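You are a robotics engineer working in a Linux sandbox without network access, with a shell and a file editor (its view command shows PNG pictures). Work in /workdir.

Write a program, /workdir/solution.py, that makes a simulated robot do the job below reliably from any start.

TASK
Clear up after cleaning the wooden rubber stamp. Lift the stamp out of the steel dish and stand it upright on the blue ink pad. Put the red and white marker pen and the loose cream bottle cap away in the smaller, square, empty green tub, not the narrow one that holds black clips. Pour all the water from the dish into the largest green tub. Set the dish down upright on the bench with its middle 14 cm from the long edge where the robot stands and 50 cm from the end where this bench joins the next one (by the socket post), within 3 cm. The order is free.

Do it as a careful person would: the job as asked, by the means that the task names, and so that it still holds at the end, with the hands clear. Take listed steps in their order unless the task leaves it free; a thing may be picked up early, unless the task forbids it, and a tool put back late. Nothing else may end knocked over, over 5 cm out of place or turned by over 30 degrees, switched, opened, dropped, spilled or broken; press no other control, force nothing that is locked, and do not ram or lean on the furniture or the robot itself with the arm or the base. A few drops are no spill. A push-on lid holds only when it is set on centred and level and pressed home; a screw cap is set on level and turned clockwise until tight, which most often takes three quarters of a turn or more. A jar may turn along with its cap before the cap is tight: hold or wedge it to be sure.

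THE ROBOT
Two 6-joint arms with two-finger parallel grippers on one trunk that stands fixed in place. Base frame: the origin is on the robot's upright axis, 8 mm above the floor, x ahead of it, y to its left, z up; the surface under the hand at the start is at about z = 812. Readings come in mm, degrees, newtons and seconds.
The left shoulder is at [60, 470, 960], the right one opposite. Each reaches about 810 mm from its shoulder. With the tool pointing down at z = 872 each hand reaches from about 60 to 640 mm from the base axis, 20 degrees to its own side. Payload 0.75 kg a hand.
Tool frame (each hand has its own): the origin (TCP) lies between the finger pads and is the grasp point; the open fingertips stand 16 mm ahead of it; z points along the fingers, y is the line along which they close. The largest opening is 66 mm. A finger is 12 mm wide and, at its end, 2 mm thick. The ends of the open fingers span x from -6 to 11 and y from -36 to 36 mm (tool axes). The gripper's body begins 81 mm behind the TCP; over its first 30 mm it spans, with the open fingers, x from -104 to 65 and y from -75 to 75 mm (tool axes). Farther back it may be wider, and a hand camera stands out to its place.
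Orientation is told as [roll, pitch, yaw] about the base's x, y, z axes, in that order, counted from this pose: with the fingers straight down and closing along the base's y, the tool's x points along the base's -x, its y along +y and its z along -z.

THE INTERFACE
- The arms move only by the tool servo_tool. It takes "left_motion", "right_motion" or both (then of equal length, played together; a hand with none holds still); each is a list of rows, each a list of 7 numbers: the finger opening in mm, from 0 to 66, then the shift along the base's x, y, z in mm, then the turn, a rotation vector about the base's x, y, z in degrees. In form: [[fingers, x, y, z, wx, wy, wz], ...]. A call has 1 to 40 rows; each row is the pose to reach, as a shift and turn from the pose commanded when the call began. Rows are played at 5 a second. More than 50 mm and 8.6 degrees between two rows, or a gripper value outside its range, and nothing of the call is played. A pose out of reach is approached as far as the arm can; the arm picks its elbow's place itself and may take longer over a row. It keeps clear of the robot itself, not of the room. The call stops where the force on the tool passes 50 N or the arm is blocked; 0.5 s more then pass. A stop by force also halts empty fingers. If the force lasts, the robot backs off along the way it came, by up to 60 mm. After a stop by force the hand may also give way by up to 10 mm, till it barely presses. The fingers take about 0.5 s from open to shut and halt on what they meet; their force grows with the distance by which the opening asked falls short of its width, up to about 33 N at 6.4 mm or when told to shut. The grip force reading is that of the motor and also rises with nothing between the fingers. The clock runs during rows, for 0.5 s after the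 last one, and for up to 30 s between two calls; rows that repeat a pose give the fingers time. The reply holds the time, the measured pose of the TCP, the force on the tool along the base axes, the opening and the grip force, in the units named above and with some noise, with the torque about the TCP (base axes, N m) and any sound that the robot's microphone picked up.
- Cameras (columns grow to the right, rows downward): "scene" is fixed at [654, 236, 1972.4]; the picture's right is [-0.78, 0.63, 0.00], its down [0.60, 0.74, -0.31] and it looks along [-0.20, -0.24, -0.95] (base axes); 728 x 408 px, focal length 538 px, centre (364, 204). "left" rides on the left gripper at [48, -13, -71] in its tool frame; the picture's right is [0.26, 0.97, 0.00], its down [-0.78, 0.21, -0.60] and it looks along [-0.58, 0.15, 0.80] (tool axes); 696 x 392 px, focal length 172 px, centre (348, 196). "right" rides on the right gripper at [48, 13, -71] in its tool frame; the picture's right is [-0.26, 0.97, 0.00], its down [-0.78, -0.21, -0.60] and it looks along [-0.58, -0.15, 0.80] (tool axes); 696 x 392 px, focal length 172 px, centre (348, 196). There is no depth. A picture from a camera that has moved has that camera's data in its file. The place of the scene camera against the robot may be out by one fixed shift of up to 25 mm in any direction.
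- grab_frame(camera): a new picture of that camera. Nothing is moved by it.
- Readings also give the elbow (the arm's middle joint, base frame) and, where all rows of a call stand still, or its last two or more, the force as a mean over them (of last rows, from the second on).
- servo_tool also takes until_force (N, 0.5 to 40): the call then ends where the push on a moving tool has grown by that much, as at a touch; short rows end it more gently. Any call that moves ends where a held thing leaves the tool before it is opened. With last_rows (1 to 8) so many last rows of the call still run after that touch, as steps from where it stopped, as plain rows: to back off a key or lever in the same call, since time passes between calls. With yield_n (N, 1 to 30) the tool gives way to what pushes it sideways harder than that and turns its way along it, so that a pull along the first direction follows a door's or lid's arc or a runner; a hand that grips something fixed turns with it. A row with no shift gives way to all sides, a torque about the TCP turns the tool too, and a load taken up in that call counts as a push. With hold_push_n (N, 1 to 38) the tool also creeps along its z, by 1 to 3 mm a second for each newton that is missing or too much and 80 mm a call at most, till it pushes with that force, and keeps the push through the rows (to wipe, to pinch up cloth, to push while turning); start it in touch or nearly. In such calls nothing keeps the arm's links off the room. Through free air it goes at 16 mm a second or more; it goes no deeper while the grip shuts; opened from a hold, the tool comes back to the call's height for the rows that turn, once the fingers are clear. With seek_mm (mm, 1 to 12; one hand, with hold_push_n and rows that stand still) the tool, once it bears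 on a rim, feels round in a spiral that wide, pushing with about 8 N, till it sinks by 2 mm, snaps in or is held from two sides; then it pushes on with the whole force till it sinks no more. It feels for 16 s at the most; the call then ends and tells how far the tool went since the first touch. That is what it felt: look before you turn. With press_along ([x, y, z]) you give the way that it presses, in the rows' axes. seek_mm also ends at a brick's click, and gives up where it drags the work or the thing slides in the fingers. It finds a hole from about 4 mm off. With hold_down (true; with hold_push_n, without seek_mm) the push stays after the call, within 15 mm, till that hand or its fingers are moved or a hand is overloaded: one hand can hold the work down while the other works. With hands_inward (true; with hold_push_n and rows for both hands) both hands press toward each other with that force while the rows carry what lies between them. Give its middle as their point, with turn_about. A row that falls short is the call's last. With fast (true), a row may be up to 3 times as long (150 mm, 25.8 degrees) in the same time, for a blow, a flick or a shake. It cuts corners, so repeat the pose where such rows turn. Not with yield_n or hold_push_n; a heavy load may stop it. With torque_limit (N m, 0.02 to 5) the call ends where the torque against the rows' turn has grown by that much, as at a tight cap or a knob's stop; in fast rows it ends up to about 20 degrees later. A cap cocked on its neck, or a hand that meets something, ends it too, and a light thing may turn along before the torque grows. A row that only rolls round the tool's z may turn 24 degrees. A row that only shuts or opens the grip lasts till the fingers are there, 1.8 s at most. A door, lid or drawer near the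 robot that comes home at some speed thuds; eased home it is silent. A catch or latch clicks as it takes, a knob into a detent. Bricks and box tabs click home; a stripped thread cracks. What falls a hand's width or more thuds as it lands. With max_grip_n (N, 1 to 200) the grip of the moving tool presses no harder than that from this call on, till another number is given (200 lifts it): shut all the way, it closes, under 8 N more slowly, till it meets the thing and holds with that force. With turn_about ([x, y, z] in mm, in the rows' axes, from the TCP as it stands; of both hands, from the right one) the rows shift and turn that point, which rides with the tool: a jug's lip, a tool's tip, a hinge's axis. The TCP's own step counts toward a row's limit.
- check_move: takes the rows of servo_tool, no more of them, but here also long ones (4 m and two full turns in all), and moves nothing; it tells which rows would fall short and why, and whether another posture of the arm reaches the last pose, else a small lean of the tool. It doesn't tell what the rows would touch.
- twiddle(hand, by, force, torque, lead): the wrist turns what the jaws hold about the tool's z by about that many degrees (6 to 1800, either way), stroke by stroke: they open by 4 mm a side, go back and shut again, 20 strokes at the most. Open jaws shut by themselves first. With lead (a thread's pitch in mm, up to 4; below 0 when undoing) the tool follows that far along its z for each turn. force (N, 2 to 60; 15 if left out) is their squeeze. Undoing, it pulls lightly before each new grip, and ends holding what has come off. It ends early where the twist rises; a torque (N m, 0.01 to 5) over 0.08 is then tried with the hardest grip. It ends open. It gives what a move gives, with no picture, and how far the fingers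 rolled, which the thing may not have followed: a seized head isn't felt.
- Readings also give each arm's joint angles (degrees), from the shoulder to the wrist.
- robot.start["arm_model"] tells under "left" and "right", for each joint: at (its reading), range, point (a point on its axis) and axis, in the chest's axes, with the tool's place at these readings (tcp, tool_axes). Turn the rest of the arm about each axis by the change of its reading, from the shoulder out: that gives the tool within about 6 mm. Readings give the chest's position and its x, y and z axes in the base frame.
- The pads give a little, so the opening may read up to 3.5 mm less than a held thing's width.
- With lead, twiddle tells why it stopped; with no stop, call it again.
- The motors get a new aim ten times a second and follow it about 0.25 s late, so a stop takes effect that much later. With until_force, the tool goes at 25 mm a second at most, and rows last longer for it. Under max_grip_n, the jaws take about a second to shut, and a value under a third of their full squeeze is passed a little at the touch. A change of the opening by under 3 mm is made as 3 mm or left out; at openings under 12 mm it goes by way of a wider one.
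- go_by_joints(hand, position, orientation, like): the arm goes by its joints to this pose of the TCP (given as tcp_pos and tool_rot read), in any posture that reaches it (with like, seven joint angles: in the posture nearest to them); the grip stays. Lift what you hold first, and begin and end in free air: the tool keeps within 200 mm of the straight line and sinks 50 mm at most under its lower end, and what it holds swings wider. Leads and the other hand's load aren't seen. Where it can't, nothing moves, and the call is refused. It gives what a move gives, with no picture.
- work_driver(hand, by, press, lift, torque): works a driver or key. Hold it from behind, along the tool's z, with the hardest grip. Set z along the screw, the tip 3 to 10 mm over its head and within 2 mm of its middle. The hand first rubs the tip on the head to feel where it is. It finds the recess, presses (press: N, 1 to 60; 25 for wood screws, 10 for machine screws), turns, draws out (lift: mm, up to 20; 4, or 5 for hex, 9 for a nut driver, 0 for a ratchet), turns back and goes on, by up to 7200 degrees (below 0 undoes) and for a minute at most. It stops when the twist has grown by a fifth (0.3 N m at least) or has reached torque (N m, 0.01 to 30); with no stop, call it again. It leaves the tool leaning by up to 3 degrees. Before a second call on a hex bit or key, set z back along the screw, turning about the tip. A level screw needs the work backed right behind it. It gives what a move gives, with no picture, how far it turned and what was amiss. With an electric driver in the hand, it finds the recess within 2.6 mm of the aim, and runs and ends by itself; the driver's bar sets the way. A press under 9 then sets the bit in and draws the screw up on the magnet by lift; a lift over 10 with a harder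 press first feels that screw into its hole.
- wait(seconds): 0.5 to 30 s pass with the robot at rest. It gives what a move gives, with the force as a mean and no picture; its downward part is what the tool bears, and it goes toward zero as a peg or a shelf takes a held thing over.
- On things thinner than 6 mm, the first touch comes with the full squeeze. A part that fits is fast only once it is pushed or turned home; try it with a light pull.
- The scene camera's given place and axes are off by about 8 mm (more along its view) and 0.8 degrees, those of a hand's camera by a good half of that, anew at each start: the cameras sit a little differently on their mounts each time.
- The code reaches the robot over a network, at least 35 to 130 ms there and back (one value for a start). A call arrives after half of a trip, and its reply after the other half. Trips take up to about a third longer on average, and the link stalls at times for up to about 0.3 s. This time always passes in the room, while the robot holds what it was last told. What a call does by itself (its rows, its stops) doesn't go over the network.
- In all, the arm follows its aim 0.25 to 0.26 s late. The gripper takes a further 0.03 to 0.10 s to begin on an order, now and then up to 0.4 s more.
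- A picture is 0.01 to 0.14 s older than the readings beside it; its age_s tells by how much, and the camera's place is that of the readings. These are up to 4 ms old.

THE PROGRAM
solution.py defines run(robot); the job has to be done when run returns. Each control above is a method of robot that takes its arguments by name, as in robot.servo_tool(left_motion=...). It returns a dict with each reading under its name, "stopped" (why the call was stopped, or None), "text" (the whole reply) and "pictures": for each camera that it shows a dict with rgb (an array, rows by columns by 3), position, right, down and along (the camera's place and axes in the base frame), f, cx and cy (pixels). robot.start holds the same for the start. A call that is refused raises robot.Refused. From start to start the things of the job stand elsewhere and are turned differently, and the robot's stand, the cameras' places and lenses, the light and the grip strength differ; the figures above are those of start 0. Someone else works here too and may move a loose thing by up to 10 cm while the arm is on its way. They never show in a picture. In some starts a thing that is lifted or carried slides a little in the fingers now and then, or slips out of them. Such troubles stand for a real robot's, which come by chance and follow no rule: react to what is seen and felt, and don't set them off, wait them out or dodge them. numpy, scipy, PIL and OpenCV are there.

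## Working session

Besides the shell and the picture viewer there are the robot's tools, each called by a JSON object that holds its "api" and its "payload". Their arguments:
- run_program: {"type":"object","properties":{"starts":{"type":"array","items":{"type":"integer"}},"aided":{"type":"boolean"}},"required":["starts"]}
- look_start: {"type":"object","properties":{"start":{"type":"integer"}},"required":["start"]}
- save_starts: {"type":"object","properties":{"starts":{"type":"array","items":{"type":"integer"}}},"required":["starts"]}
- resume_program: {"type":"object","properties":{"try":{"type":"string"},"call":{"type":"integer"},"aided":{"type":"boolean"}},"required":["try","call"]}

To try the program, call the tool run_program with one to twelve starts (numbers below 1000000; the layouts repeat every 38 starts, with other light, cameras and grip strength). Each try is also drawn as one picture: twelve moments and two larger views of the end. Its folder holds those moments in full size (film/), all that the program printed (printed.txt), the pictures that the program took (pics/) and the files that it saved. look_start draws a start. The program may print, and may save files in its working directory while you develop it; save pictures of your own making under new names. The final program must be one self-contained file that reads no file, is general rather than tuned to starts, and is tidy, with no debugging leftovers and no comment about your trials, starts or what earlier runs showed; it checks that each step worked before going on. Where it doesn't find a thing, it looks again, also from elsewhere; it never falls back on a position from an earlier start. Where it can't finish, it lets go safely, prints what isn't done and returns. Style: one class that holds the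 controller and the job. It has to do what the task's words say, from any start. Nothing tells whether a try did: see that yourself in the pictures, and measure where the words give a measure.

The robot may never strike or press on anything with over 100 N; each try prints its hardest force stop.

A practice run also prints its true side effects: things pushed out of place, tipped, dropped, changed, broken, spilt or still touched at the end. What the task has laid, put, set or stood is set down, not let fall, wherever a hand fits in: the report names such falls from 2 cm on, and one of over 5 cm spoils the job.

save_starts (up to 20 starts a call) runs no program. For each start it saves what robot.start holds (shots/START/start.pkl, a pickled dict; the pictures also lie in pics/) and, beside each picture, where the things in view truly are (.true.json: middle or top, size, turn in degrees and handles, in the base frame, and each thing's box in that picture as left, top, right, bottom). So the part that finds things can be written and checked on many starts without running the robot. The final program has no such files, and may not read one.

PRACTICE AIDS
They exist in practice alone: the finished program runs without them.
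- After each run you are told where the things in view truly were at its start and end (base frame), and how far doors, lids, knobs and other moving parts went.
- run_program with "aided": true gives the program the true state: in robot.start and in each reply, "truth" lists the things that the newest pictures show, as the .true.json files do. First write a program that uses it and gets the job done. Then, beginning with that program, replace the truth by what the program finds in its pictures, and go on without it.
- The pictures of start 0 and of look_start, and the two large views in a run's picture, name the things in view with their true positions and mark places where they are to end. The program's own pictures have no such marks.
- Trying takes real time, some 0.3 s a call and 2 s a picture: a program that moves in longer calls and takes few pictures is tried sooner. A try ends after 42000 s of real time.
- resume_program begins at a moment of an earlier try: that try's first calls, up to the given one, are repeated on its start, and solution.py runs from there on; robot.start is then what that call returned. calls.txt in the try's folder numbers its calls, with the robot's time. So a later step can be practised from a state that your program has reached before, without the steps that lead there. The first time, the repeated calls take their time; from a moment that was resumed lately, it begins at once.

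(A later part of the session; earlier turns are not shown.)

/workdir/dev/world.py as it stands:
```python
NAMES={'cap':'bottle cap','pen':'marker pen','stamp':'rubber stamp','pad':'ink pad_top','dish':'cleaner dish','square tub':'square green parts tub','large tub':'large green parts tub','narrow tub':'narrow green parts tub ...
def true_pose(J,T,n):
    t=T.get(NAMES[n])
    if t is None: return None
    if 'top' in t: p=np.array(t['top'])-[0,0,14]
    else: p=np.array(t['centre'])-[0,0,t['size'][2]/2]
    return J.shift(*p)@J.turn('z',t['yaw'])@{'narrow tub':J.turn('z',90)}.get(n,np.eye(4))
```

{"api": "run_program", "payload": {"starts": [137,138,140,142,143,144,145,146,147,148,149,150]}}

```text
start 137: the program ran to its end; ended at 199 s after 154 calls; force stops 0; side effects: none; picture: runs/019_start137/film.png
truly, at the start (base frame, mm): rubber stamp middle [550.0, -32.0, 866.0], turned 96.0 degrees; ink pad top [444.0, -309.0, 837.0], turned -56.0 degrees; marker pen middle [410.0, -143.0, 832.0], turned -166.0 degrees; square green parts tub middle [760.0, -323.0, 908.0], turned -73.0 degrees; bottle cap middle [402.0, 32.0, 834.0], turned 96.0 degrees; cleaner dish middle [550.0, -32.0, 845.0], turned 96.0 degrees; large green parts tub middle [528.0, 257.0, 918.0], turned 97.0 degrees; black packing bench top [855.0, -421.0, 823.0], turned 96.0 degrees; sealer plug middle [329.0, 628.0, 923.0], turned 96.0 degrees; narrow green parts tub middle [588.0, 535.0, 908.0], turned 96.0 degrees; ink pad middle [473.0, -289.0, 831.0], turned -56.0 degrees
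truly, at the end (base frame, mm): rubber stamp middle [443.0, -309.0, 876.0], turned 125.0 degrees; ink pad top [444.0, -309.0, 837.0], turned -56.0 degrees; marker pen middle [707.0, -340.0, 835.0], turned 107.0 degrees; square green parts tub middle [760.0, -323.0, 908.0], turned -73.0 degrees; bottle cap middle [738.0, -352.0, 846.0], turned 20.0 degrees; cleaner dish middle [418.0, 35.0, 845.0], turned 72.0 degrees; large green parts tub middle [528.0, 257.0, 918.0], turned 97.0 degrees; black packing bench top [855.0, -421.0, 823.0], turned 96.0 degrees; ink pad middle [473.0, -289.0, 831.0], turned -56.0 degrees
truly, parts that move: spring clip turns from 0 (shut) to 140 (open) degrees: -0 at the start, -0 to -0 on the way, -0 at the end; spring clip turns from 0 (shut) to 140 (open) degrees: -0 at the start, -0 to -0 on the way, -0 at the end; spring clip turns from 0 (shut) to 140 (open) degrees: -0 at the start, -0 to -0 on the way, -0 at the end; spring clip turns from 0 (shut) to 140 (open) degrees: -0 at the start, -0 to -0 on the way, -0 at the end; spring clip turns from 0 (shut) to 140 (open) degrees: -0 at the start, -0 to -0 on the way, -0 at the end

start 138: the program ran to its end; ended at 205 s after 156 calls; force stops 0; side effects: none; picture: runs/019_start138/film.png
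truly, at the start (base frame, mm): rubber stamp middle [544.0, 32.0, 859.0], turned 90.0 degrees; ink pad top [383.0, -228.0, 830.0], turned 68.0 degrees; marker pen middle [402.0, -50.0, 825.0], turned -94.0 degrees; square green parts tub middle [673.0, -177.0, 901.0], turned -138.0 degrees; bottle cap middle [404.0, 111.0, 827.0], turned 90.0 degrees; cleaner dish middle [544.0, 32.0, 838.0], turned 90.0 degrees; large green parts tub middle [542.0, 345.0, 911.0], turned -100.0 degrees; black packing bench top [808.0, -386.0, 816.0], turned 90.0 degrees; sealer plug middle [391.0, 711.0, 916.0], turned 90.0 degrees; ink pad middle [350.0, -214.0, 824.0], turned 68.0 degrees; spring clip middle [573.0, -508.0, 825.0], turned 29.0 degrees; spring clip middle [574.0, -491.0, 824.0], turned 28.0 degrees; spring clip middle [570.0, -537.0, 824.0], turned -20.0 degrees; spring clip middle [594.0, -511.0, 829.0], turned 73.0 degrees; spring clip middle [593.0, -543.0, 825.0], turned -26.0 degrees; spring clip middle [572.0, -590.0, 821.0], turned -119.0 degrees
truly, at the end (base frame, mm): rubber stamp middle [392.0, -225.0, 869.0], turned 68.0 degrees; ink pad top [383.0, -228.0, 830.0], turned 68.0 degrees; marker pen middle [654.0, -174.0, 828.0], turned 83.0 degrees; square green parts tub middle [673.0, -177.0, 901.0], turned -138.0 degrees; bottle cap middle [623.0, -160.0, 831.0], turned -47.0 degrees; cleaner dish middle [419.0, 103.0, 838.0], turned 99.0 degrees; large green parts tub middle [542.0, 345.0, 911.0], turned -100.0 degrees; black packing bench top [808.0, -386.0, 816.0], turned 90.0 degrees; sealer plug middle [391.0, 711.0, 916.0], turned 90.0 degrees; ink pad middle [350.0, -214.0, 824.0], turned 68.0 degrees; spring clip middle [573.0, -508.0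, 825.0], turned 29.0 degrees; spring clip middle [574.0, -491.0, 824.0], turned 28.0 degrees; spring clip middle [570.0, -537.0, 824.0], turned -20.0 degrees; spring clip middle [594.0, -511.0, 829.0], turned 73.0 degrees; spring clip middle [593.0, -543.0, 825.0], turned -26.0 degrees; spring clip middle [572.0, -590.0, 821.0], turned -119.0 degrees
truly, parts that move: spring clip turns from 0 (shut) to 140 (open) degrees: -0 at the start, -0 to -0 on the way, -0 at the end; spring clip turns from 0 (shut) to 140 (open) degrees: -0 at the start, -0 to -0 on the way, -0 at the end; spring clip turns from 0 (shut) to 140 (open) degrees: -0 at the start, -0 to -0 on the way, -0 at the end; spring clip turns from 0 (shut) to 140 (open) degrees: -0 at the start, -0 to -0 on the way, -0 at the end; spring clip turns from 0 (shut) to 140 (open) degrees: -0 at the start, -0 to -0 on the way, -0 at the end; spring clip turns from 0 (shut) to 140 (open) degrees: -0 at the start, -0 to -0 on the way, -0 at the end

start 140: the program ran to its end; ended at 196 s after 151 calls; force stops 0; side effects: none; picture: runs/019_start140/film.png
truly, at the start (base frame, mm): rubber stamp middle [535.0, -5.0, 872.0], turned 86.0 degrees; ink pad top [385.0, -302.0, 843.0], turned -92.0 degrees; marker pen middle [348.0, -138.0, 838.0], turned -179.0 degrees; square green parts tub middle [678.0, -341.0, 914.0], turned -95.0 degrees; bottle cap middle [401.0, 84.0, 840.0], turned 86.0 degrees; cleaner dish middle [535.0, -5.0, 850.0], turned 86.0 degrees; large green parts tub middle [519.0, 307.0, 924.0], turned 44.0 degrees; black packing bench top [766.0, -442.0, 829.0], turned 86.0 degrees; sealer plug middle [434.0, 683.0, 929.0], turned 86.0 degrees; ink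 pad middle [421.0, -304.0, 837.0], turned -92.0 degrees; spring clip middle [525.0, -530.0, 836.0], turned 23.0 degrees; spring clip middle [523.0, -546.0, 838.0], turned 25.0 degrees; spring clip middle [517.0, -575.0, 837.0], turned -25.0 degrees; spring clip middle [543.0, -551.0, 841.0], turned 69.0 degrees; spring clip middle [540.0, -583.0, 837.0], turned -30.0 degrees; spring clip middle [531.0, -602.0, 837.0], turned 174.0 degrees
truly, at the end (base frame, mm): rubber stamp middle [394.0, -294.0, 882.0], turned 88.0 degrees; ink pad top [385.0, -302.0, 843.0], turned -92.0 degrees; marker pen middle [659.0, -341.0, 841.0], turned -107.0 degrees; square green parts tub middle [678.0, -341.0, 914.0], turned -95.0 degrees; bottle cap middle [722.0, -362.0, 844.0], turned 125.0 degrees; cleaner dish middle [421.0, 77.0, 850.0], turned 101.0 degrees; large green parts tub middle [519.0, 307.0, 924.0], turned 44.0 degrees; black packing bench top [766.0, -442.0, 829.0], turned 86.0 degrees; sealer plug middle [434.0, 683.0, 929.0], turned 86.0 degrees; ink pad middle [421.0, -304.0, 837.0], turned -92.0 degrees; spring clip middle [525.0, -530.0, 836.0], turned 23.0 degrees; spring clip middle [523.0, -546.0, 838.0], turned 25.0 degrees; spring clip middle [517.0, -575.0, 837.0], turned -25.0 degrees; spring clip middle [543.0, -551.0, 841.0], turned 69.0 degrees; spring clip middle [540.0, -583.0, 837.0], turned -30.0 degrees; spring clip middle [531.0, -602.0, 837.0], turned 174.0 degrees
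truly, parts that move: spring clip turns from 0 (shut) to 140 (open) degrees: -0 at the start, -0 to -0 on the way, -0 at the end; spring clip turns from 0 (shut) to 140 (open) degrees: -0 at the start, -0 to -0 on the way, -0 at the end; spring clip turns from 0 (shut) to 140 (open) degrees: -0 at the start, -0 to -0 on the way, -0 at the end

start 142: the program ran to its end; ended at 205 s after 155 calls; force stops 0; side effects: none; picture: runs/019_start142/film.png
truly, at the start (base frame, mm): rubber stamp middle [533.0, -9.0, 867.0], turned 89.0 degrees; ink pad top [428.0, -354.0, 838.0], turned 107.0 degrees; marker pen middle [301.0, -104.0, 834.0], turned -85.0 degrees; square green parts tub middle [634.0, -210.0, 909.0], turned 171.0 degrees; bottle cap middle [395.0, 74.0, 835.0], turned 89.0 degrees; cleaner dish middle [533.0, -9.0, 846.0], turned 89.0 degrees; large green parts tub middle [567.0, 320.0, 919.0], turned 174.0 degrees; black packing bench top [786.0, -434.0, 824.0], turned 89.0 degrees; ink pad middle [393.0, -364.0, 832.0], turned 107.0 degrees; spring clip middle [549.0, -533.0, 832.0], turned 26.0 degrees; spring clip middle [548.0, -550.0, 834.0], turned 28.0 degrees; spring clip middle [544.0, -578.0, 832.0], turned -22.0 degrees; spring clip middle [569.0, -553.0, 837.0], turned 72.0 degrees; spring clip middle [567.0, -585.0, 833.0], turned -27.0 degrees; spring clip middle [559.0, -605.0, 833.0], turned 177.0 degrees; spring clip middle [545.0, -632.0, 830.0], turned -121.0 degrees
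truly, at the end (base frame, mm): rubber stamp middle [429.0, -344.0, 878.0], turned 107.0 degrees; ink pad top [428.0, -354.0, 839.0], turned 107.0 degrees; marker pen middle [624.0, -233.0, 837.0], turned 145.0 degrees; square green parts tub middle [634.0, -210.0, 909.0], turned 171.0 degrees; bottle cap middle [677.0, -233.0, 847.0], turned 97.0 degrees; cleaner dish middle [415.0, 74.0, 846.0], turned 95.0 degrees; large green parts tub middle [567.0, 320.0, 919.0], turned 174.0 degrees; black packing bench top [786.0, -434.0, 824.0], turned 89.0 degrees; ink pad middle [393.0, -364.0, 833.0], turned 107.0 degrees; spring clip middle [549.0, -533.0, 832.0], turned 26.0 degrees; spring clip middle [548.0, -550.0, 834.0], turned 28.0 degrees; spring clip middle [544.0, -578.0, 832.0], turned -22.0 degrees; spring clip middle [569.0, -553.0, 837.0], turned 72.0 degrees; spring clip middle [567.0, -585.0, 833.0], turned -27.0 degrees; spring clip middle [559.0, -605.0, 833.0], turned 177.0 degrees; spring clip middle [545.0, -632.0, 830.0], turned -121.0 degrees
truly, parts that move: spring clip turns from 0 (shut) to 140 (open) degrees: -0 at the start, -0 to -0 on the way, -0 at the end; spring clip turns from 0 (shut) to 140 (open) degrees: -0 at the start, -0 to -0 on the way, -0 at the end; spring clip turns from 0 (shut) to 140 (open) degrees: -0 at the start, -0 to -0 on the way, -0 at the end; spring clip turns from 0 (shut) to 140 (open) degrees: -0 at the start, -0 to -0 on the way, -0 at the end; spring clip turns from 0 (shut) to 140 (open) degrees: -0 at the start, -0 to -0 on the way, -0 at the end; spring clip turns from 0 (shut) to 140 (open) degrees: -0 at the start, -0 to -0 on the way, -0 at the end

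start 143: the program ran to its end; ended at 272 s after 203 calls; force stops 0; side effects: none; picture: runs/019_start143/film.png
truly, at the start (base frame, mm): rubber stamp middle [536.0, -40.0, 859.0], turned 83.0 degrees; ink pad top [354.0, -245.0, 830.0], turned 177.0 degrees; marker pen middle [291.0, -108.0, 825.0], turned -114.0 degrees; square green parts tub middle [671.0, -347.0, 901.0], turned -70.0 degrees; bottle cap middle [406.0, 55.0, 827.0], turned 83.0 degrees; cleaner dish middle [536.0, -40.0, 838.0], turned 83.0 degrees; large green parts tub middle [555.0, 270.0, 911.0], turned 44.0 degrees; black packing bench top [746.0, -487.0, 816.0], turned 83.0 degrees; ink pad middle [352.0, -281.0, 824.0], turned 177.0 degrees; spring clip middle [501.0, -564.0, 824.0], turned 21.0 degrees; spring clip middle [499.0, -580.0, 825.0], turned 22.0 degrees; spring clip middle [492.0, -608.0, 824.0], turned -27.0 degrees; spring clip middle [519.0, -586.0, 829.0], turned 66.0 degrees; spring clip middle [525.0, -572.0, 822.0], turned 71.0 degrees; spring clip middle [514.0, -617.0, 825.0], turned -33.0 degrees; spring clip middle [547.0, -612.0, 841.0], turned 11.0 degrees
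truly, at the end (base frame, mm): rubber stamp middle [360.0, -248.0, 869.0], turned -3.0 degrees; ink pad top [354.0, -245.0, 830.0], turned 177.0 degrees; marker pen middle [683.0, -378.0, 829.0], turned 176.0 degrees; square green parts tub middle [671.0, -347.0, 901.0], turned -70.0 degrees; bottle cap middle [728.0, -352.0, 838.0], turned 108.0 degrees; cleaner dish middle [424.0, 51.0, 838.0], turned 114.0 degrees; large green parts tub middle [555.0, 270.0, 911.0], turned 44.0 degrees; black packing bench top [746.0, -487.0, 816.0], turned 83.0 degrees; ink pad middle [352.0, -281.0, 824.0], turned 177.0 degrees; spring clip middle [501.0, -564.0, 824.0], turned 21.0 degrees; spring clip middle [499.0, -580.0, 825.0], turned 22.0 degrees; spring clip middle [492.0, -608.0, 824.0], turned -27.0 degrees; spring clip middle [519.0, -586.0, 829.0], turned 66.0 degrees; spring clip middle [525.0, -572.0, 822.0], turned 71.0 degrees; spring clip middle [514.0, -617.0, 825.0], turned -33.0 degrees; spring clip middle [547.0, -612.0, 841.0], turned 11.0 degrees
truly, parts that move: spring clip turns from 0 (shut) to 140 (open) degrees: -0 at the start, -0 to -0 on the way, -0 at the end; spring clip turns from 0 (shut) to 140 (open) degrees: -0 at the start, -0 to -0 on the way, -0 at the end; spring clip turns from 0 (shut) to 140 (open) degrees: -0 at the start, -0 to -0 on the way, -0 at the end; spring clip turns from 0 (shut) to 140 (open) degrees: -0 at the start, -0 to -0 on the way, -0 at the end; spring clip turns from 0 (shut) to 140 (open) degrees: -0 at the start, -0 to -0 on the way, -0 at the end
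While trying to pour the water into the large tub: the large tub is not found
While trying to pour the water into the large tub: the large tub is not found

start 144: the program ran to its end; ended at 201 s after 155 calls; force stops 0; side effects: none; picture: runs/019_start144/film.png
truly, at the start (base frame, mm): rubber stamp middle [535.0, 53.0, 860.0], turned 84.0 degrees; ink pad top [393.0, -193.0, 831.0], turned -27.0 degrees; marker pen middle [358.0, -13.0, 826.0], turned 151.0 degrees; square green parts tub middle [680.0, -193.0, 902.0], turned -102.0 degrees; bottle cap middle [404.0, 147.0, 828.0], turned 84.0 degrees; cleaner dish middle [535.0, 53.0, 839.0], turned 84.0 degrees; large green parts tub middle [636.0, 256.0, 912.0], turned 85.0 degrees; black packing bench top [750.0, -392.0, 817.0], turned 84.0 degrees; spring clip middle [497.0, -515.0, 825.0], turned -27.0 degrees; spring clip middle [504.0, -487.0, 826.0], turned 23.0 degrees; spring clip middle [506.0, -471.0, 825.0], turned 21.0 degrees; spring clip middle [524.0, -492.0, 830.0], turned 67.0 degrees; spring clip middle [493.0, -569.0, 823.0], turned -125.0 degrees; sealer plug middle [458.0, 744.0, 917.0], turned 84.0 degrees; spring clip middle [509.0, -543.0, 825.0], turned 172.0 degrees; spring clip middle [519.0, -524.0, 826.0], turned -32.0 degrees
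truly, at the end (base frame, mm): rubber stamp middle [402.0, -192.0, 870.0], turned 153.0 degrees; ink pad top [393.0, -193.0, 831.0], turned -27.0 degrees; marker pen middle [675.0, -225.0, 829.0], turned -165.0 degrees; square green parts tub middle [680.0, -193.0, 902.0], turned -102.0 degrees; bottle cap middle [723.0, -152.0, 840.0], turned -119.0 degrees; cleaner dish middle [423.0, 139.0, 839.0], turned 90.0 degrees; large green parts tub middle [636.0, 256.0, 912.0], turned 85.0 degrees; black packing bench top [750.0, -392.0, 817.0], turned 84.0 degrees; spring clip middle [497.0, -515.0, 825.0], turned -27.0 degrees; spring clip middle [504.0, -487.0, 826.0], turned 23.0 degrees; spring clip middle [506.0, -471.0, 825.0], turned 21.0 degrees; spring clip middle [524.0, -492.0, 830.0], turned 67.0 degrees; sealer plug middle [458.0, 744.0, 917.0], turned 84.0 degrees; spring clip middle [493.0, -569.0, 823.0], turned -125.0 degrees; spring clip middle [509.0, -543.0, 825.0], turned 172.0 degrees; spring clip middle [519.0, -524.0, 826.0], turned -32.0 degrees
truly, parts that move: spring clip turns from 0 (shut) to 140 (open) degrees: -0 at the start, -0 to -0 on the way, -0 at the end; spring clip turns from 0 (shut) to 140 (open) degrees: -0 at the start, -0 to -0 on the way, -0 at the end; spring clip turns from 0 (shut) to 140 (open) degrees: -0 at the start, -0 to -0 on the way, -0 at the end; spring clip turns from 0 (shut) to 140 (open) degrees: -0 at the start, -0 to -0 on the way, -0 at the end; spring clip turns from 0 (shut) to 140 (open) degrees: -0 at the start, -0 to -0 on the way, -0 at the end; spring clip turns from 0 (shut) to 140 (open) degrees: -0 at the start, -0 to -0 on the way, -0 at the end

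start 145: the program ran to its end; ended at 192 s after 152 calls; force stops 0; side effects: none; picture: runs/019_start145/film.png
truly, at the start (base frame, mm): rubber stamp middle [534.0, 41.0, 854.0], turned 89.0 degrees; ink pad top [393.0, -205.0, 825.0], turned -141.0 degrees; marker pen middle [403.0, -44.0, 820.0], turned -54.0 degrees; square green parts tub middle [665.0, -248.0, 896.0], turned 173.0 degrees; bottle cap middle [395.0, 124.0, 822.0], turned 89.0 degrees; cleaner dish middle [534.0, 41.0, 833.0], turned 89.0 degrees; large green parts tub middle [546.0, 341.0, 906.0], turned 127.0 degrees; black packing bench top [785.0, -385.0, 811.0], turned 89.0 degrees; sealer plug middle [401.0, 724.0, 911.0], turned 89.0 degrees; spring clip middle [547.0, -500.0, 820.0], turned 28.0 degrees; spring clip middle [548.0, -484.0, 819.0], turned 26.0 degrees; spring clip middle [543.0, -529.0, 819.0], turned -22.0 degrees; spring clip middle [567.0, -504.0, 824.0], turned 72.0 degrees; spring clip middle [543.0, -582.0, 816.0], turned -121.0 degrees; spring clip middle [566.0, -536.0, 820.0], turned -27.0 degrees; spring clip middle [557.0, -555.0, 819.0], turned 177.0 degrees
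truly, at the end (base frame, mm): rubber stamp middle [398.0, -202.0, 864.0], turned 40.0 degrees; ink pad top [393.0, -205.0, 825.0], turned -141.0 degrees; marker pen middle [680.0, -261.0, 823.0], turned 41.0 degrees; square green parts tub middle [665.0, -248.0, 896.0], turned 173.0 degrees; bottle cap middle [658.0, -225.0, 826.0], turned 20.0 degrees; cleaner dish middle [414.0, 120.0, 833.0], turned 93.0 degrees; large green parts tub middle [546.0, 341.0, 906.0], turned 127.0 degrees; black packing bench top [785.0, -385.0, 811.0], turned 89.0 degrees; sealer plug middle [401.0, 724.0, 911.0], turned 89.0 degrees; spring clip middle [547.0, -500.0, 820.0], turned 28.0 degrees; spring clip middle [548.0, -484.0, 819.0], turned 26.0 degrees; spring clip middle [543.0, -529.0, 819.0], turned -22.0 degrees; spring clip middle [567.0, -504.0, 824.0], turned 72.0 degrees; spring clip middle [543.0, -582.0, 816.0], turned -121.0 degrees; spring clip middle [566.0, -536.0, 820.0], turned -27.0 degrees; spring clip middle [557.0, -555.0, 819.0], turned 177.0 degrees
truly, parts that move: spring clip turns from 0 (shut) to 140 (open) degrees: -0 at the start, -0 to -0 on the way, -0 at the end; spring clip turns from 0 (shut) to 140 (open) degrees: -0 at the start, -0 to -0 on the way, -0 at the end; spring clip turns from 0 (shut) to 140 (open) degrees: -0 at the start, -0 to -0 on the way, -0 at the end; spring clip turns from 0 (shut) to 140 (open) degrees: -0 at the start, -0 to -0 on the way, -0 at the end; spring clip turns from 0 (shut) to 140 (open) degrees: -0 at the start, -0 to -0 on the way, -0 at the end; spring clip turns from 0 (shut) to 140 (open) degrees: -0 at the start, -0 to -0 on the way, -0 at the end

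start 146: the program ran to its end; ended at 213 s after 153 calls; force stops 0; side effects: none; picture: runs/019_start146/film.png
truly, at the start (base frame, mm): rubber stamp middle [532.0, -35.0, 854.0], turned 84.0 degrees; ink pad top [347.0, -278.0, 825.0], turned 149.0 degrees; marker pen middle [388.0, -122.0, 820.0], turned -78.0 degrees; square green parts tub middle [533.0, -359.0, 896.0], turned -5.0 degrees; bottle cap middle [402.0, 60.0, 822.0], turned 84.0 degrees; cleaner dish middle [532.0, -35.0, 833.0], turned 84.0 degrees; large green parts tub middle [565.0, 270.0, 906.0], turned -22.0 degrees; black packing bench top [746.0, -480.0, 811.0], turned 84.0 degrees; sealer plug middle [459.0, 657.0, 911.0], turned 84.0 degrees; ink pad middle [329.0, -308.0, 819.0], turned 149.0 degrees; spring clip middle [501.0, -558.0, 819.0], turned 21.0 degrees; spring clip middle [498.0, -575.0, 820.0], turned 23.0 degrees; spring clip middle [492.0, -603.0, 819.0], turned -27.0 degrees; spring clip middle [518.0, -580.0, 824.0], turned 67.0 degrees; spring clip middle [525.0, -566.0, 817.0], turned 72.0 degrees; spring clip middle [514.0, -612.0, 820.0], turned -32.0 degrees
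truly, at the end (base frame, mm): rubber stamp middle [353.0, -270.0, 864.0], turned 149.0 degrees; ink pad top [348.0, -278.0, 825.0], turned 149.0 degrees; marker pen middle [526.0, -356.0, 824.0], turned 123.0 degrees; square green parts tub middle [533.0, -359.0, 896.0], turned -5.0 degrees; bottle cap middle [538.0, -327.0, 826.0], turned -7.0 degrees; cleaner dish middle [420.0, 50.0, 833.0], turned 105.0 degrees; large green parts tub middle [565.0, 270.0, 906.0], turned -22.0 degrees; black packing bench top [746.0, -480.0, 811.0], turned 84.0 degrees; sealer plug middle [459.0, 657.0, 911.0], turned 84.0 degrees; ink pad middle [329.0, -308.0, 819.0], turned 149.0 degrees; spring clip middle [501.0, -558.0, 819.0], turned 21.0 degrees; spring clip middle [498.0, -575.0, 820.0], turned 23.0 degrees; spring clip middle [492.0, -603.0, 819.0], turned -27.0 degrees; spring clip middle [518.0, -580.0, 824.0], turned 67.0 degrees; spring clip middle [525.0, -566.0, 817.0], turned 72.0 degrees; spring clip middle [514.0, -612.0, 820.0], turned -32.0 degrees
truly, parts that move: spring clip turns from 0 (shut) to 140 (open) degrees: -0 at the start, -0 to -0 on the way, -0 at the end; spring clip turns from 0 (shut) to 140 (open) degrees: -0 at the start, -0 to -0 on the way, -0 at the end; spring clip turns from 0 (shut) to 140 (open) degrees: -0 at the start, -0 to -0 on the way, -0 at the end; spring clip turns from 0 (shut) to 140 (open) degrees: -0 at the start, -0 to -0 on the way, -0 at the end; spring clip turns from 0 (shut) to 140 (open) degrees: -0 at the start, -0 to -0 on the way, -0 at the end; spring clip turns from 0 (shut) to 140 (open) degrees: -0 at the start, -0 to -0 on the way, -0 at the end

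start 147: the program ran to its end; ended at 251 s after 173 calls; force stops 0; side effects: none; picture: runs/019_start147/film.png
truly, at the start (base frame, mm): rubber stamp middle [497.0, 44.0, 873.0], turned 87.0 degrees; ink pad top [371.0, -225.0, 844.0], turned -93.0 degrees; marker pen middle [424.0, -75.0, 839.0], turned 167.0 degrees; square green parts tub middle [635.0, -252.0, 915.0], turned -161.0 degrees; bottle cap middle [361.0, 131.0, 841.0], turned 87.0 degrees; cleaner dish middle [497.0, 44.0, 851.0], turned 87.0 degrees; large green parts tub middle [501.0, 347.0, 925.0], turned -32.0 degrees; black packing bench top [734.0, -389.0, 830.0], turned 87.0 degrees; sealer plug middle [385.0, 731.0, 930.0], turned 87.0 degrees; spring clip middle [493.0, -497.0, 839.0], turned 26.0 degrees; spring clip middle [488.0, -526.0, 838.0], turned -24.0 degrees; spring clip middle [495.0, -481.0, 837.0], turned 24.0 degrees; spring clip middle [513.0, -502.0, 842.0], turned 70.0 degrees; spring clip middle [511.0, -533.0, 838.0], turned -29.0 degrees; spring clip middle [501.0, -553.0, 838.0], turned 175.0 degrees; spring clip middle [487.0, -579.0, 835.0], turned -123.0 degrees
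truly, at the end (base frame, mm): rubber stamp middle [374.0, -220.0, 883.0], turned 87.0 degrees; ink pad top [371.0, -225.0, 844.0], turned -93.0 degrees; marker pen middle [637.0, -234.0, 842.0], turned -18.0 degrees; square green parts tub middle [636.0, -252.0, 915.0], turned -161.0 degrees; bottle cap middle [621.0, -262.0, 845.0], turned 52.0 degrees; cleaner dish middle [379.0, 128.0, 851.0], turned 99.0 degrees; large green parts tub middle [501.0, 347.0, 925.0], turned -32.0 degrees; black packing bench top [734.0, -389.0, 830.0], turned 87.0 degrees; spring clip middle [493.0, -497.0, 839.0], turned 26.0 degrees; spring clip middle [495.0, -481.0, 837.0], turned 24.0 degrees; spring clip middle [488.0, -526.0, 838.0], turned -24.0 degrees; spring clip middle [513.0, -502.0, 842.0], turned 70.0 degrees; spring clip middle [511.0, -533.0, 838.0], turned -29.0 degrees; spring clip middle [501.0, -553.0, 838.0], turned 175.0 degrees; spring clip middle [487.0, -579.0, 835.0], turned -123.0 degrees; spring clip middle [519.0, -487.0, 836.0], turned 75.0 degrees
truly, parts that move: spring clip turns from 0 (shut) to 140 (open) degrees: -0 at the start, -0 to -0 on the way, -0 at the end; spring clip turns from 0 (shut) to 140 (open) degrees: -0 at the start, -0 to -0 on the way, -0 at the end; spring clip turns from 0 (shut) to 140 (open) degrees: -0 at the start, -0 to -0 on the way, -0 at the end; spring clip turns from 0 (shut) to 140 (open) degrees: -0 at the start, -0 to -0 on the way, -0 at the end; spring clip turns from 0 (shut) to 140 (open) degrees: -0 at the start, -0 to -0 on the way, -0 at the end

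start 148: the program ran to its end; ended at 219 s after 169 calls; force stops 0; side effects: none; picture: runs/019_start148/film.png
truly, at the start (base frame, mm): rubber stamp middle [502.0, 17.0, 871.0], turned 91.0 degrees; ink pad top [412.0, -360.0, 842.0], turned 12.0 degrees; marker pen middle [322.0, -158.0, 837.0], turned -38.0 degrees; square green parts tub middle [598.0, -256.0, 913.0], turned 113.0 degrees; bottle cap middle [360.0, 94.0, 839.0], turned 91.0 degrees; cleaner dish middle [502.0, 17.0, 849.0], turned 91.0 degrees; large green parts tub middle [522.0, 372.0, 923.0], turned -174.0 degrees; black packing bench top [773.0, -396.0, 828.0], turned 91.0 degrees; sealer plug middle [338.0, 693.0, 928.0], turned 91.0 degrees; ink pad middle [405.0, -325.0, 836.0], turned 12.0 degrees; spring clip middle [541.0, -506.0, 835.0], turned 28.0 degrees; spring clip middle [540.0, -523.0, 837.0], turned 30.0 degrees; narrow green parts tub middle [588.0, 578.0, 913.0], turned 91.0 degrees; spring clip middle [537.0, -551.0, 836.0], turned -19.0 degrees; spring clip middle [561.0, -525.0, 840.0], turned 74.0 degrees; spring clip middle [566.0, -511.0, 834.0], turned 79.0 degrees
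truly, at the end (base frame, mm): rubber stamp middle [418.0, -363.0, 881.0], turned 12.0 degrees; ink pad top [412.0, -360.0, 842.0], turned 12.0 degrees; marker pen middle [579.0, -255.0, 842.0], turned -99.0 degrees; square green parts tub middle [598.0, -256.0, 913.0], turned 113.0 degrees; bottle cap middle [609.0, -284.0, 843.0], turned -59.0 degrees; cleaner dish middle [377.0, 97.0, 849.0], turned 118.0 degrees; large green parts tub middle [522.0, 372.0, 923.0], turned -174.0 degrees; black packing bench top [773.0, -396.0, 828.0], turned 91.0 degrees; ink pad middle [405.0, -325.0, 836.0], turned 12.0 degrees; spring clip middle [541.0, -506.0, 835.0], turned 28.0 degrees; spring clip middle [540.0, -523.0, 837.0], turned 30.0 degrees; spring clip middle [537.0, -551.0, 836.0], turned -19.0 degrees; narrow green parts tub middle [588.0, 578.0, 913.0], turned 91.0 degrees; spring clip middle [561.0, -525.0, 840.0], turned 74.0 degrees; spring clip middle [566.0, -511.0, 834.0], turned 79.0 degrees; spring clip middle [561.0, -557.0, 836.0], turned -25.0 degrees
truly, parts that move: spring clip turns from 0 (shut) to 140 (open) degrees: -0 at the start, -0 to -0 on the way, -0 at the end; spring clip turns from 0 (shut) to 140 (open) degrees: -0 at the start, -0 to -0 on the way, -0 at the end; spring clip turns from 0 (shut) to 140 (open) degrees: -0 at the start, -0 to -0 on the way, -0 at the end; spring clip turns from 0 (shut) to 140 (open) degrees: -0 at the start, -0 to -0 on the way, -0 at the end; spring clip turns from 0 (shut) to 140 (open) degrees: -0 at the start, -0 to -0 on the way, -0 at the end; spring clip turns from 0 (shut) to 140 (open) degrees: -0 at the start, -0 to -0 on the way, -0 at the end

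start 149: the program ran to its end; ended at 205 s after 157 calls; force stops 0; side effects: none; picture: runs/019_start149/film.png
truly, at the start (base frame, mm): rubber stamp middle [537.0, 42.0, 863.0], turned 90.0 degrees; ink pad top [515.0, -181.0, 834.0], turned 74.0 degrees; marker pen middle [350.0, -12.0, 829.0], turned -114.0 degrees; square green parts tub middle [679.0, -252.0, 905.0], turned 90.0 degrees; bottle cap middle [397.0, 123.0, 831.0], turned 90.0 degrees; cleaner dish middle [537.0, 42.0, 841.0], turned 90.0 degrees; large green parts tub middle [475.0, 330.0, 915.0], turned -15.0 degrees; black packing bench top [794.0, -380.0, 820.0], turned 90.0 degrees; sealer plug middle [394.0, 723.0, 920.0], turned 90.0 degrees; spring clip middle [558.0, -499.0, 829.0], turned 28.0 degrees; spring clip middle [559.0, -482.0, 828.0], turned 27.0 degrees; spring clip middle [554.0, -527.0, 828.0], turned -21.0 degrees; spring clip middle [567.0, -495.0, 825.0], turned 73.0 degrees; spring clip middle [579.0, -502.0, 833.0], turned 73.0 degrees; spring clip middle [556.0, -581.0, 825.0], turned -120.0 degrees; spring clip middle [578.0, -534.0, 829.0], turned -27.0 degrees
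truly, at the end (base frame, mm): rubber stamp middle [521.0, -180.0, 873.0], turned 75.0 degrees; ink pad top [515.0, -181.0, 834.0], turned 74.0 degrees; marker pen middle [689.0, -251.0, 834.0], turned -45.0 degrees; square green parts tub middle [679.0, -252.0, 905.0], turned 90.0 degrees; bottle cap middle [659.0, -264.0, 835.0], turned 35.0 degrees; cleaner dish middle [418.0, 127.0, 841.0], turned 98.0 degrees; large green parts tub middle [475.0, 330.0, 915.0], turned -15.0 degrees; black packing bench top [794.0, -380.0, 820.0], turned 90.0 degrees; sealer plug middle [394.0, 723.0, 920.0], turned 90.0 degrees; spring clip middle [558.0, -499.0, 829.0], turned 28.0 degrees; spring clip middle [559.0, -482.0, 828.0], turned 27.0 degrees; spring clip middle [554.0, -527.0, 828.0], turned -21.0 degrees; spring clip middle [567.0, -495.0, 825.0], turned 73.0 degrees; spring clip middle [579.0, -502.0, 833.0], turned 73.0 degrees; spring clip middle [556.0, -581.0, 825.0], turned -120.0 degrees; spring clip middle [578.0, -534.0, 829.0], turned -27.0 degrees
truly, parts that move: spring clip turns from 0 (shut) to 140 (open) degrees: -0 at the start, -0 to -0 on the way, -0 at the end; spring clip turns from 0 (shut) to 140 (open) degrees: -0 at the start, -0 to -0 on the way, -0 at the end; spring clip turns from 0 (shut) to 140 (open) degrees: -0 at the start, -0 to -0 on the way, -0 at the end; spring clip turns from 0 (shut) to 140 (open) degrees: -0 at the start, -0 to -0 on the way, -0 at the end

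start 150: the program ran to its end; ended at 215 s after 157 calls; force stops 0; side effects: none; picture: runs/019_start150/film.png
truly, at the start (base frame, mm): rubber stamp middle [547.0, -72.0, 862.0], turned 84.0 degrees; ink pad top [395.0, -386.0, 833.0], turned 15.0 degrees; marker pen middle [374.0, -181.0, 829.0], turned 147.0 degrees; square green parts tub middle [677.0, -307.0, 904.0], turned -106.0 degrees; bottle cap middle [417.0, 23.0, 830.0], turned 84.0 degrees; cleaner dish middle [547.0, -72.0, 841.0], turned 84.0 degrees; large green parts tub middle [556.0, 230.0, 914.0], turned -33.0 degrees; black packing bench top [758.0, -519.0, 820.0], turned 84.0 degrees; ink pad middle [386.0, -351.0, 827.0], turned 15.0 degrees; spring clip middle [513.0, -595.0, 827.0], turned 21.0 degrees; spring clip middle [510.0, -612.0, 829.0], turned 22.0 degrees; spring clip middle [503.0, -640.0, 827.0], turned -27.0 degrees; spring clip middle [530.0, -617.0, 832.0], turned 66.0 degrees; spring clip middle [525.0, -649.0, 828.0], turned -33.0 degrees; spring clip middle [558.0, -643.0, 845.0], turned 11.0 degrees; spring clip middle [550.0, -618.0, 826.0], turned 121.0 degrees
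truly, at the end (base frame, mm): rubber stamp middle [401.0, -392.0, 873.0], turned 14.0 degrees; ink pad top [396.0, -386.0, 834.0], turned 15.0 degrees; marker pen middle [671.0, -323.0, 833.0], turned -45.0 degrees; square green parts tub middle [677.0, -308.0, 904.0], turned -106.0 degrees; bottle cap middle [634.0, -332.0, 834.0], turned -124.0 degrees; cleaner dish middle [436.0, 21.0, 841.0], turned 71.0 degrees; large green parts tub middle [556.0, 230.0, 914.0], turned -33.0 degrees; black packing bench top [758.0, -519.0, 820.0], turned 84.0 degrees; ink pad middle [386.0, -351.0, 828.0], turned 15.0 degrees; spring clip middle [513.0, -595.0, 827.0], turned 21.0 degrees; spring clip middle [510.0, -612.0, 829.0], turned 22.0 degrees; spring clip middle [503.0, -640.0, 827.0], turned -27.0 degrees; spring clip middle [530.0, -617.0, 832.0], turned 66.0 degrees; spring clip middle [525.0, -649.0, 828.0], turned -33.0 degrees; spring clip middle [558.0, -643.0, 845.0], turned 11.0 degrees; spring clip middle [550.0, -618.0, 826.0], turned 121.0 degrees
truly, parts that move: spring clip turns from 0 (shut) to 140 (open) degrees: -0 at the start, -0 to -0 on the way, -0 at the end; spring clip turns from 0 (shut) to 140 (open) degrees: -0 at the start, -0 to -0 on the way, -0 at the end; spring clip turns from 0 (shut) to 140 (open) degrees: -0 at the start, -0 to -0 on the way, -0 at the end; spring clip turns from 0 (shut) to 140 (open) degrees: -0 at the start, -0 to -0 on the way, -0 at the end; spring clip turns from 0 (shut) to 140 (open) degrees: -0 at the start, -0 to -0 on the way, -0 at the end; spring clip turns from 0 (shut) to 140 (open) degrees: -0 at the start, -0 to -0 on the way, -0 at the end; spring clip turns from 0 (shut) to 140 (open) degrees: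 -0 at the start, -0 to -0 on the way, -0 at the end
```

```bash
cd /workdir; cp solution.py tmp/final_v1_run019.py; cp -r dev/src tmp/src_v1
ls runs/019_start143 runs/019_start143/film; cat runs/019_start143/printed.txt; cut -c1-150 runs/019_start143/calls.txt | sed -n '115,203p'; ls runs/019_start143/pics | grep png | tr '\n' ' '
```

```text
runs/019_start143:
calls.txt
film
film.png
pics
printed.txt
solution.py

runs/019_start143/film:
00_0s.png
01_40s.png
02_69s.png
03_91s.png
04_110s.png
05_160s.png
06_183s.png
07_213s.png
08_233s.png
09_256s.png
10_271s.png
11_272s.png
While trying to pour the water into the large tub: the large tub is not found
While trying to pour the water into the large tub: the large tub is not found
115 147.2 s grab_frame
116 149.2 s servo_tool
117 149.3 s grab_frame
118 151.3 s servo_tool
119 151.4 s grab_frame
120 154.0 s servo_tool
121 154.1 s grab_frame
122 154.2 s grab_frame
123 160.2 s grab_frame
124 160.4 s grab_frame
125 162.5 s servo_tool
126 162.6 s grab_frame
127 164.6 s servo_tool
128 164.7 s grab_frame
129 167.3 s servo_tool
130 167.4 s grab_frame
131 168.8 s servo_tool
132 168.9 s grab_frame
133 171.0 s servo_tool
134 171.1 s grab_frame
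135 173.1 s servo_tool
136 173.2 s grab_frame
137 175.6 s servo_tool
138 175.7 s grab_frame
139 175.8 s grab_frame
140 182.7 s grab_frame
141 182.9 s grab_frame
142 185.3 s servo_tool
143 185.4 s grab_frame
144 187.4 s servo_tool
145 187.5 s grab_frame
146 190.1 s servo_tool
147 190.2 s grab_frame
148 191.7 s servo_tool
149 191.8 s grab_frame
150 194.0 s servo_tool
151 194.1 s grab_frame
152 196.1 s servo_tool
153 196.2 s grab_frame
154 198.6 s servo_tool
155 198.7 s grab_frame
156 198.8 s grab_frame
157 204.0 s grab_frame
158 207.1 s servo_tool
159 207.2 s grab_frame
160 209.9 s servo_tool
161 209.9 s grab_frame
162 212.5 s servo_tool
163 212.6 s grab_frame
164 213.0 s grab_frame
165 214.7 s servo_tool
166 215.9 s servo_tool
167 215.9 s grab_frame
168 217.9 s servo_tool
169 219.5 s servo_tool
170 221.3 s servo_tool
171 221.4 s grab_frame
172 225.1 s servo_tool
173 225.2 s grab_frame
174 229.1 s servo_tool
175 229.2 s grab_frame
176 233.0 s servo_tool
177 233.1 s grab_frame
178 233.7 s grab_frame
179 238.9 s servo_tool
180 243.5 s servo_tool
181 246.1 s wait
182 250.5 s servo_tool
183 252.9 s servo_tool
184 253.0 s grab_frame
185 255.9 s servo_tool
186 256.0 s grab_frame
187 257.8 s servo_tool
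188 257.9 s grab_frame
189 258.0 s grab_frame
190 259.2 s servo_tool
191 259.3 s grab_frame
192 261.2 s servo_tool
193 262.8 s servo_tool
194 264.4 s servo_tool
195 266.4 s servo_tool
196 266.5 s grab_frame
197 266.6 s grab_frame
198 270.3 s servo_tool
199 270.4 s grab_frame
200 270.7 s grab_frame
201 271.2 s grab_frame
202 271.4 s grab_frame
203 271.5 s grab_frame
000_left.png 000_right.png 000_scene.png 002_left.png 005_left.png 007_left.png 009_left.png 012_left.png 014_right.png 017_right.png 019_right.png 021_right.png 022_scene.png 023_scene.png 024_scene.png 026_scene.png 028_scene.png 030_scene.png 031_right.png 034_right.png 041_scene.png 043_scene.png 045_scene.png 046_scene.png 051_scene.png 052_scene.png 053_scene.png 055_scene.png 057_scene.png 059_scene.png 060_right.png 062_right.png 067_right.png 070_scene.png 072_scene.png 074_scene.png 075_scene.png 080_scene.png 081_scene.png 082_scene.png 083_scene.png 085_scene.png 087_scene.png 088_right.png 090_right.png 095_right.png 097_scene.png 099_scene.png 101_scene.png 104_right.png 105_right.png 109_right.png 115_right.png 116_scene.png 117_scene.png 119_scene.png 121_left.png 123_left.png 125_left.png 128_left.png 130_right.png 132_right.png 134_right.png 135_scene.png 136_scene.png 137_scene.png 139_left.png 141_left.png 143_left.png 145_left.png 148_right.png 150_right.png 152_right.png 153_scene.png 154_scene.png 155_scene.png 157_left.png 159_left.png 161_left.png 163_left.png 166_right.png 168_right.png 170_right.png 171_scene.png 172_scene.png 174_scene.png 176_scene.png 178_scene.png 179_left.png 182_left.png 186_left.png 189_scene.png 191_scene.png 193_scene.png 194_scene.png 201_scene.png 203_scene.png 205_left.png 206_scene.png 208_left.png 213_left.png 214_scene.png 216_scene.png 217_scene.png 218_scene.png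 219_scene.png 220_scene.png 
```

View /workdir/runs/019_start143/film.png

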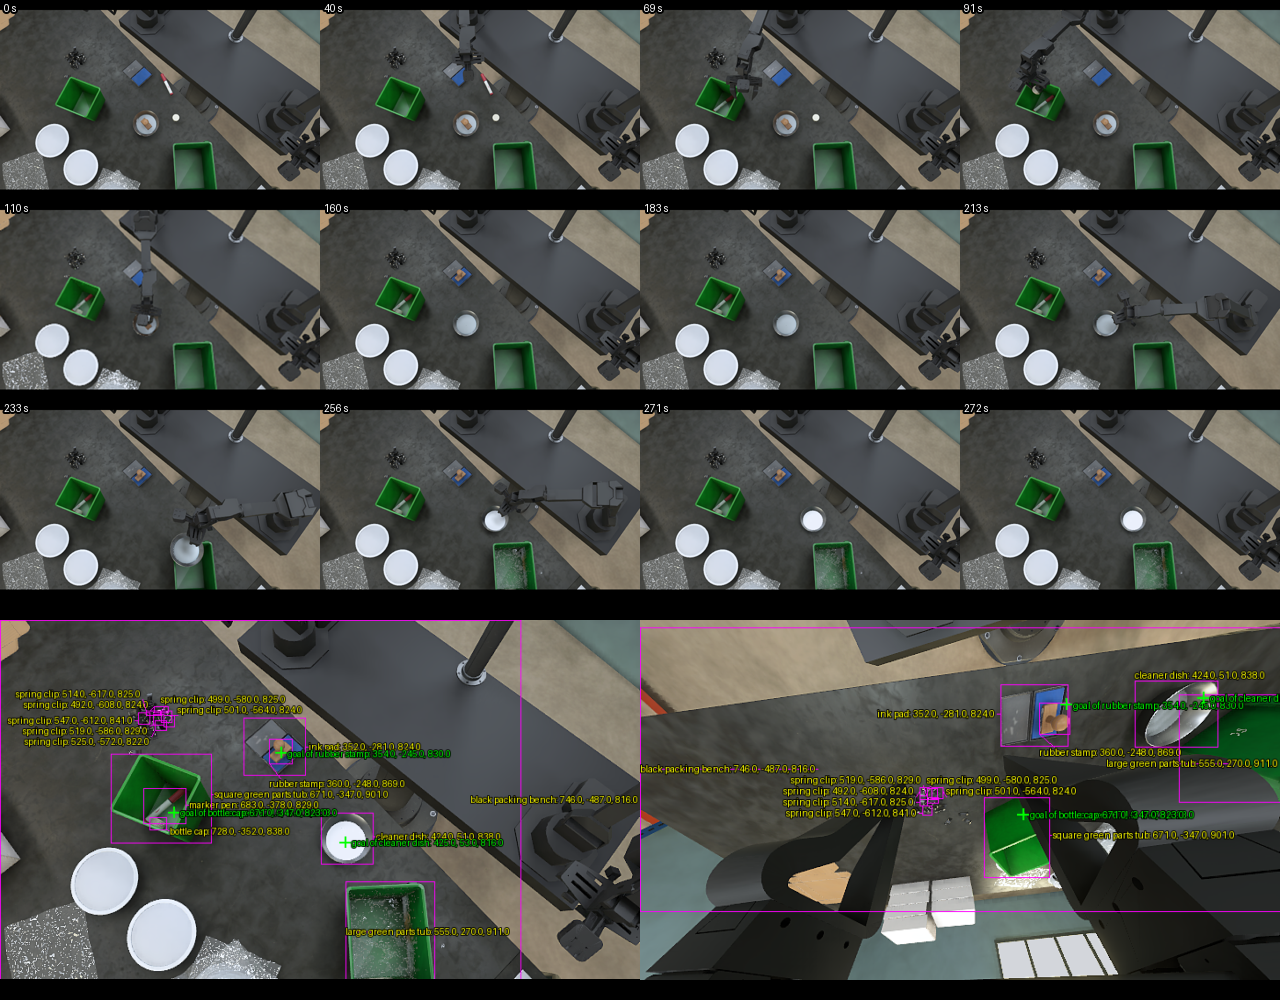

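```bash
cd /workdir/dev; cat vt.py; cat ../runs/019_start143/pics/121_left.json | tr -d ' \n'; echo; ls ../shots | wc -l; ls ../shots | tr '\n' ' '; ls ../runs | tr '\n' ' '; ls *.py | tr '\n' ' '
python3 - <<'EOF'
import cv2,numpy as np
d='/workdir/runs/019_start143/pics/'
ims=[cv2.resize(cv2.imread(d+n+'.png'),(696,392)) for n in('135_scene','121_left','123_left','125_left','128_left','132_right')]
cv2.imwrite('/workdir/tmp/a.png',np.vstack([np.hstack(ims[i:i+2]) for i in(0,2,4)]))
EOF
```

```text
from common import *
from sol import *
import time,os,sys
exec(open('/workdir/dev/world.py').read())
np.set_printoptions(linewidth=220,suppress=True)
class Fake:
    class Refused(Exception): pass
    def __init__(s,start): s.start=start;s.pic=None
    def grab_frame(s,camera): return dict(pictures={camera:s.pic})
def mk(s=0):
    J=StampCleanup(Fake(load(s)))
    for h in SIDE: v=view(J,h,J.state['pictures'][h]);J.hand_camera[h]=SimpleNamespace(pose=np.linalg.inv(J.tool_pose(h))@v.pose,lens=v.lens,rgb=v.rgb)
    return J
def view(J,cam,pic):
    J.robot.pic=pic;v=J.picture(cam);v.raw=pic['rgb'];return v
def draw(J,v,im,n,P,col=(255,0,255),k=1,o=(0,0)):
    p,_=J.outline(v,J.shape(n),P,60)
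    for u in J.project(v,p): cv2.circle(im,tuple(np.clip(((u+.5-o)*k-.5),-9999,9999).round().astype(int)),0 if k<2 else 1,col,-1)
def crop(J,v,n,P,W=230,t='',more=()):
    p=J.project(v,J.apply(P,np.vstack(J.shape(n).parts))).clip(-60,[760,450]);c=(p.min(0)+p.max(0))/2;r=max((p.max(0)-p.min(0)).max()*.6,18);k=W/(2*r);o=c+.5-r
    im=cv2.warpAffine(v.raw,np.array([[k,0,(.5-o[0])*k-.5],[0,k,(.5-o[1])*k-.5]]),(W,W),flags=cv2.INTER_CUBIC)
    p,_=J.outline(v,J.shape(n),P,60)
    for u in J.project(v,p): cv2.circle(im,tuple(np.clip((u+.5-o)*k-.5,-9999,9999).round().astype(int)),1,(255,0,255),-1)
    return label(im,t)
def runs(first='008'): return [r for r in sorted(os.listdir('/workdir/runs')) if r>=first and os.path.exists(f'/workdir/runs/{r}/log.pkl')]
def replay(r):
    """controller with calibrated hand cameras, and the log"""
    L=log(r);J=mk()
    for e in L:
        if e['tag']=='fingers': J.state=e['state'];J.robot.pic=e['pic'];J.mount_error[e['cam']]=np.eye(4);e['support']=J.calibrate(e['cam'])
    return J,L
def tune(n,make,x,data,spread):
    x=np.array(x,float);J=mk()
    def sc(x):
        LOOKS[n]=(LOOKS[n][0],make(*x));P=J.shape(n);return np.mean([J.fit(v,P,p,spread,3)[1] for v,p in data])
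    b=b0=sc(x)
    for st in(2,1,.5,.25):
        for i in range(len(x)):
            for d in(st,-st):
                for _ in range(4):
                    y=x.copy();y[i]+=d;c=sc(y)
                    if c<=b: break
                    x,b=y,c
    sc(x);print(n,len(data),x,round(b0,3),round(b,3))
def mapped(r,verbose=False):
    J,L=replay(r);E=[L[0]]+[e for e in L if e['tag']=='overview']+[e for e in L if e['tag']=='start'];V=[view(J,e['cam'],e['pic']) for e in E]
    T=dict(E[-3]['T']);T.update(L[0]['T'])
    for n in SURE:
        ok=J.discover(V,n)
        if verbose: print(n[:3],'%.2f'%J.quality if ok else '--',end=' ')
    J.register(V);return J,L,V,T
def at(e,J=None):
    """controller and view as they were at a log entry (runs >= 010)"""
    J=J or mk();J.state=e['state'];J.things=dict(e['things']);J.bench_height=e['bench'];J.corner=e['corner'];J.held={h:l and SimpleNamespace(**l) for h,l in e['held'].items()}
    J.mount_error=dict(e['err']);J.scene_error=e.get('scene_error',np.eye(4));v=view(J,e['cam'],e['pic'])
    if 'look_around' in e['tag'][:2] and e['cam']!='scene' and e['tag'][0]!='calibrate': v=J.picture_past_fingers(e['cam']);v.raw=e['pic']['rgb']
    return J,v
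def entry(L,call): return min(L,key=lambda e:abs(e['call']-call))
def shot(e,names=None):
    J,v=at(e);im=v.raw.copy()
    for n in names or J.at_rest(): draw(J,v,im,n,J.things[n])
    for h,l in J.held.items():
        if l: draw(J,v,im,l.name,J.tool_pose(h)@l.in_hand,(0,255,255))
    return label(im,'%d %s %s'%(e['call'],e['state']['clock'],e['tag'][0]))
def first_views(r):
    L=log(r);E=[e for e in L if e['tag'][0] in('look_around','picture_past_fingers')];k=[e['cam'] for e in E].index('scene');E=[E[k]]+E[:k]
    V=[at(e)[1] for e in E];J=at(E[0])[0];return J,L,V,E[0]['T']
{"position":[318.8,339.9,1237.2],"right":[-0.1574,0.9862,-0.0522],"down":[0.5419,0.1305,0.8303],"along":[0.8256,0.1024,-0.5549],"f":171.7,"cx":348.0,"cy":196.0,"age_s":0.03}
38
0 1 10 11 12 13 14 15 16 17 18 19 2 20 21 22 23 24 25 26 27 28 29 3 30 31 32 33 34 35 36 37 4 5 6 7 8 9 003_start6 004_start0 005_start0 006_start0 007_start0 008_start1 008_start2 008_start3 008_start4 009_start43 009_start44 009_start45 009_start46 009_start47 009_start48 010_start39 010_start49 011_start39 011_start50 011_start51 011_start52 011_start63 011_start65 012_start53 012_start54 012_start55 012_start56 012_start65 012_start88 013_start56 013_start88 014_start57 014_start58 014_start59 014_start60 015_start58 016_start57 016_start58 016_start59 017_start57 018_start57 019_start137 019_start138 019_start140 019_start142 019_start143 019_start144 019_start145 019_start146 019_start147 019_start148 019_start149 019_start150 aided.py build.py common.py core0.py exp.py fault.py final.py grip.py mc.py mcd.py plantest.py resume.py show.py sol.py sub.py t1.py t10.py t11.py t12.py t13.py t14.py t15.py t16.py t17.py t18.py t19.py t2.py t20.py t21.py t22.py t23.py t24.py t25.py t26.py t27.py t28.py t29.py t3.py t30.py t31.py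 t32.py t33.py t34.py t35.py t36.py t37.py t38.py t39.py t4.py t40.py t41.py t5.py t6.py t7.py t8.py t9.py vt.py world.py 
```

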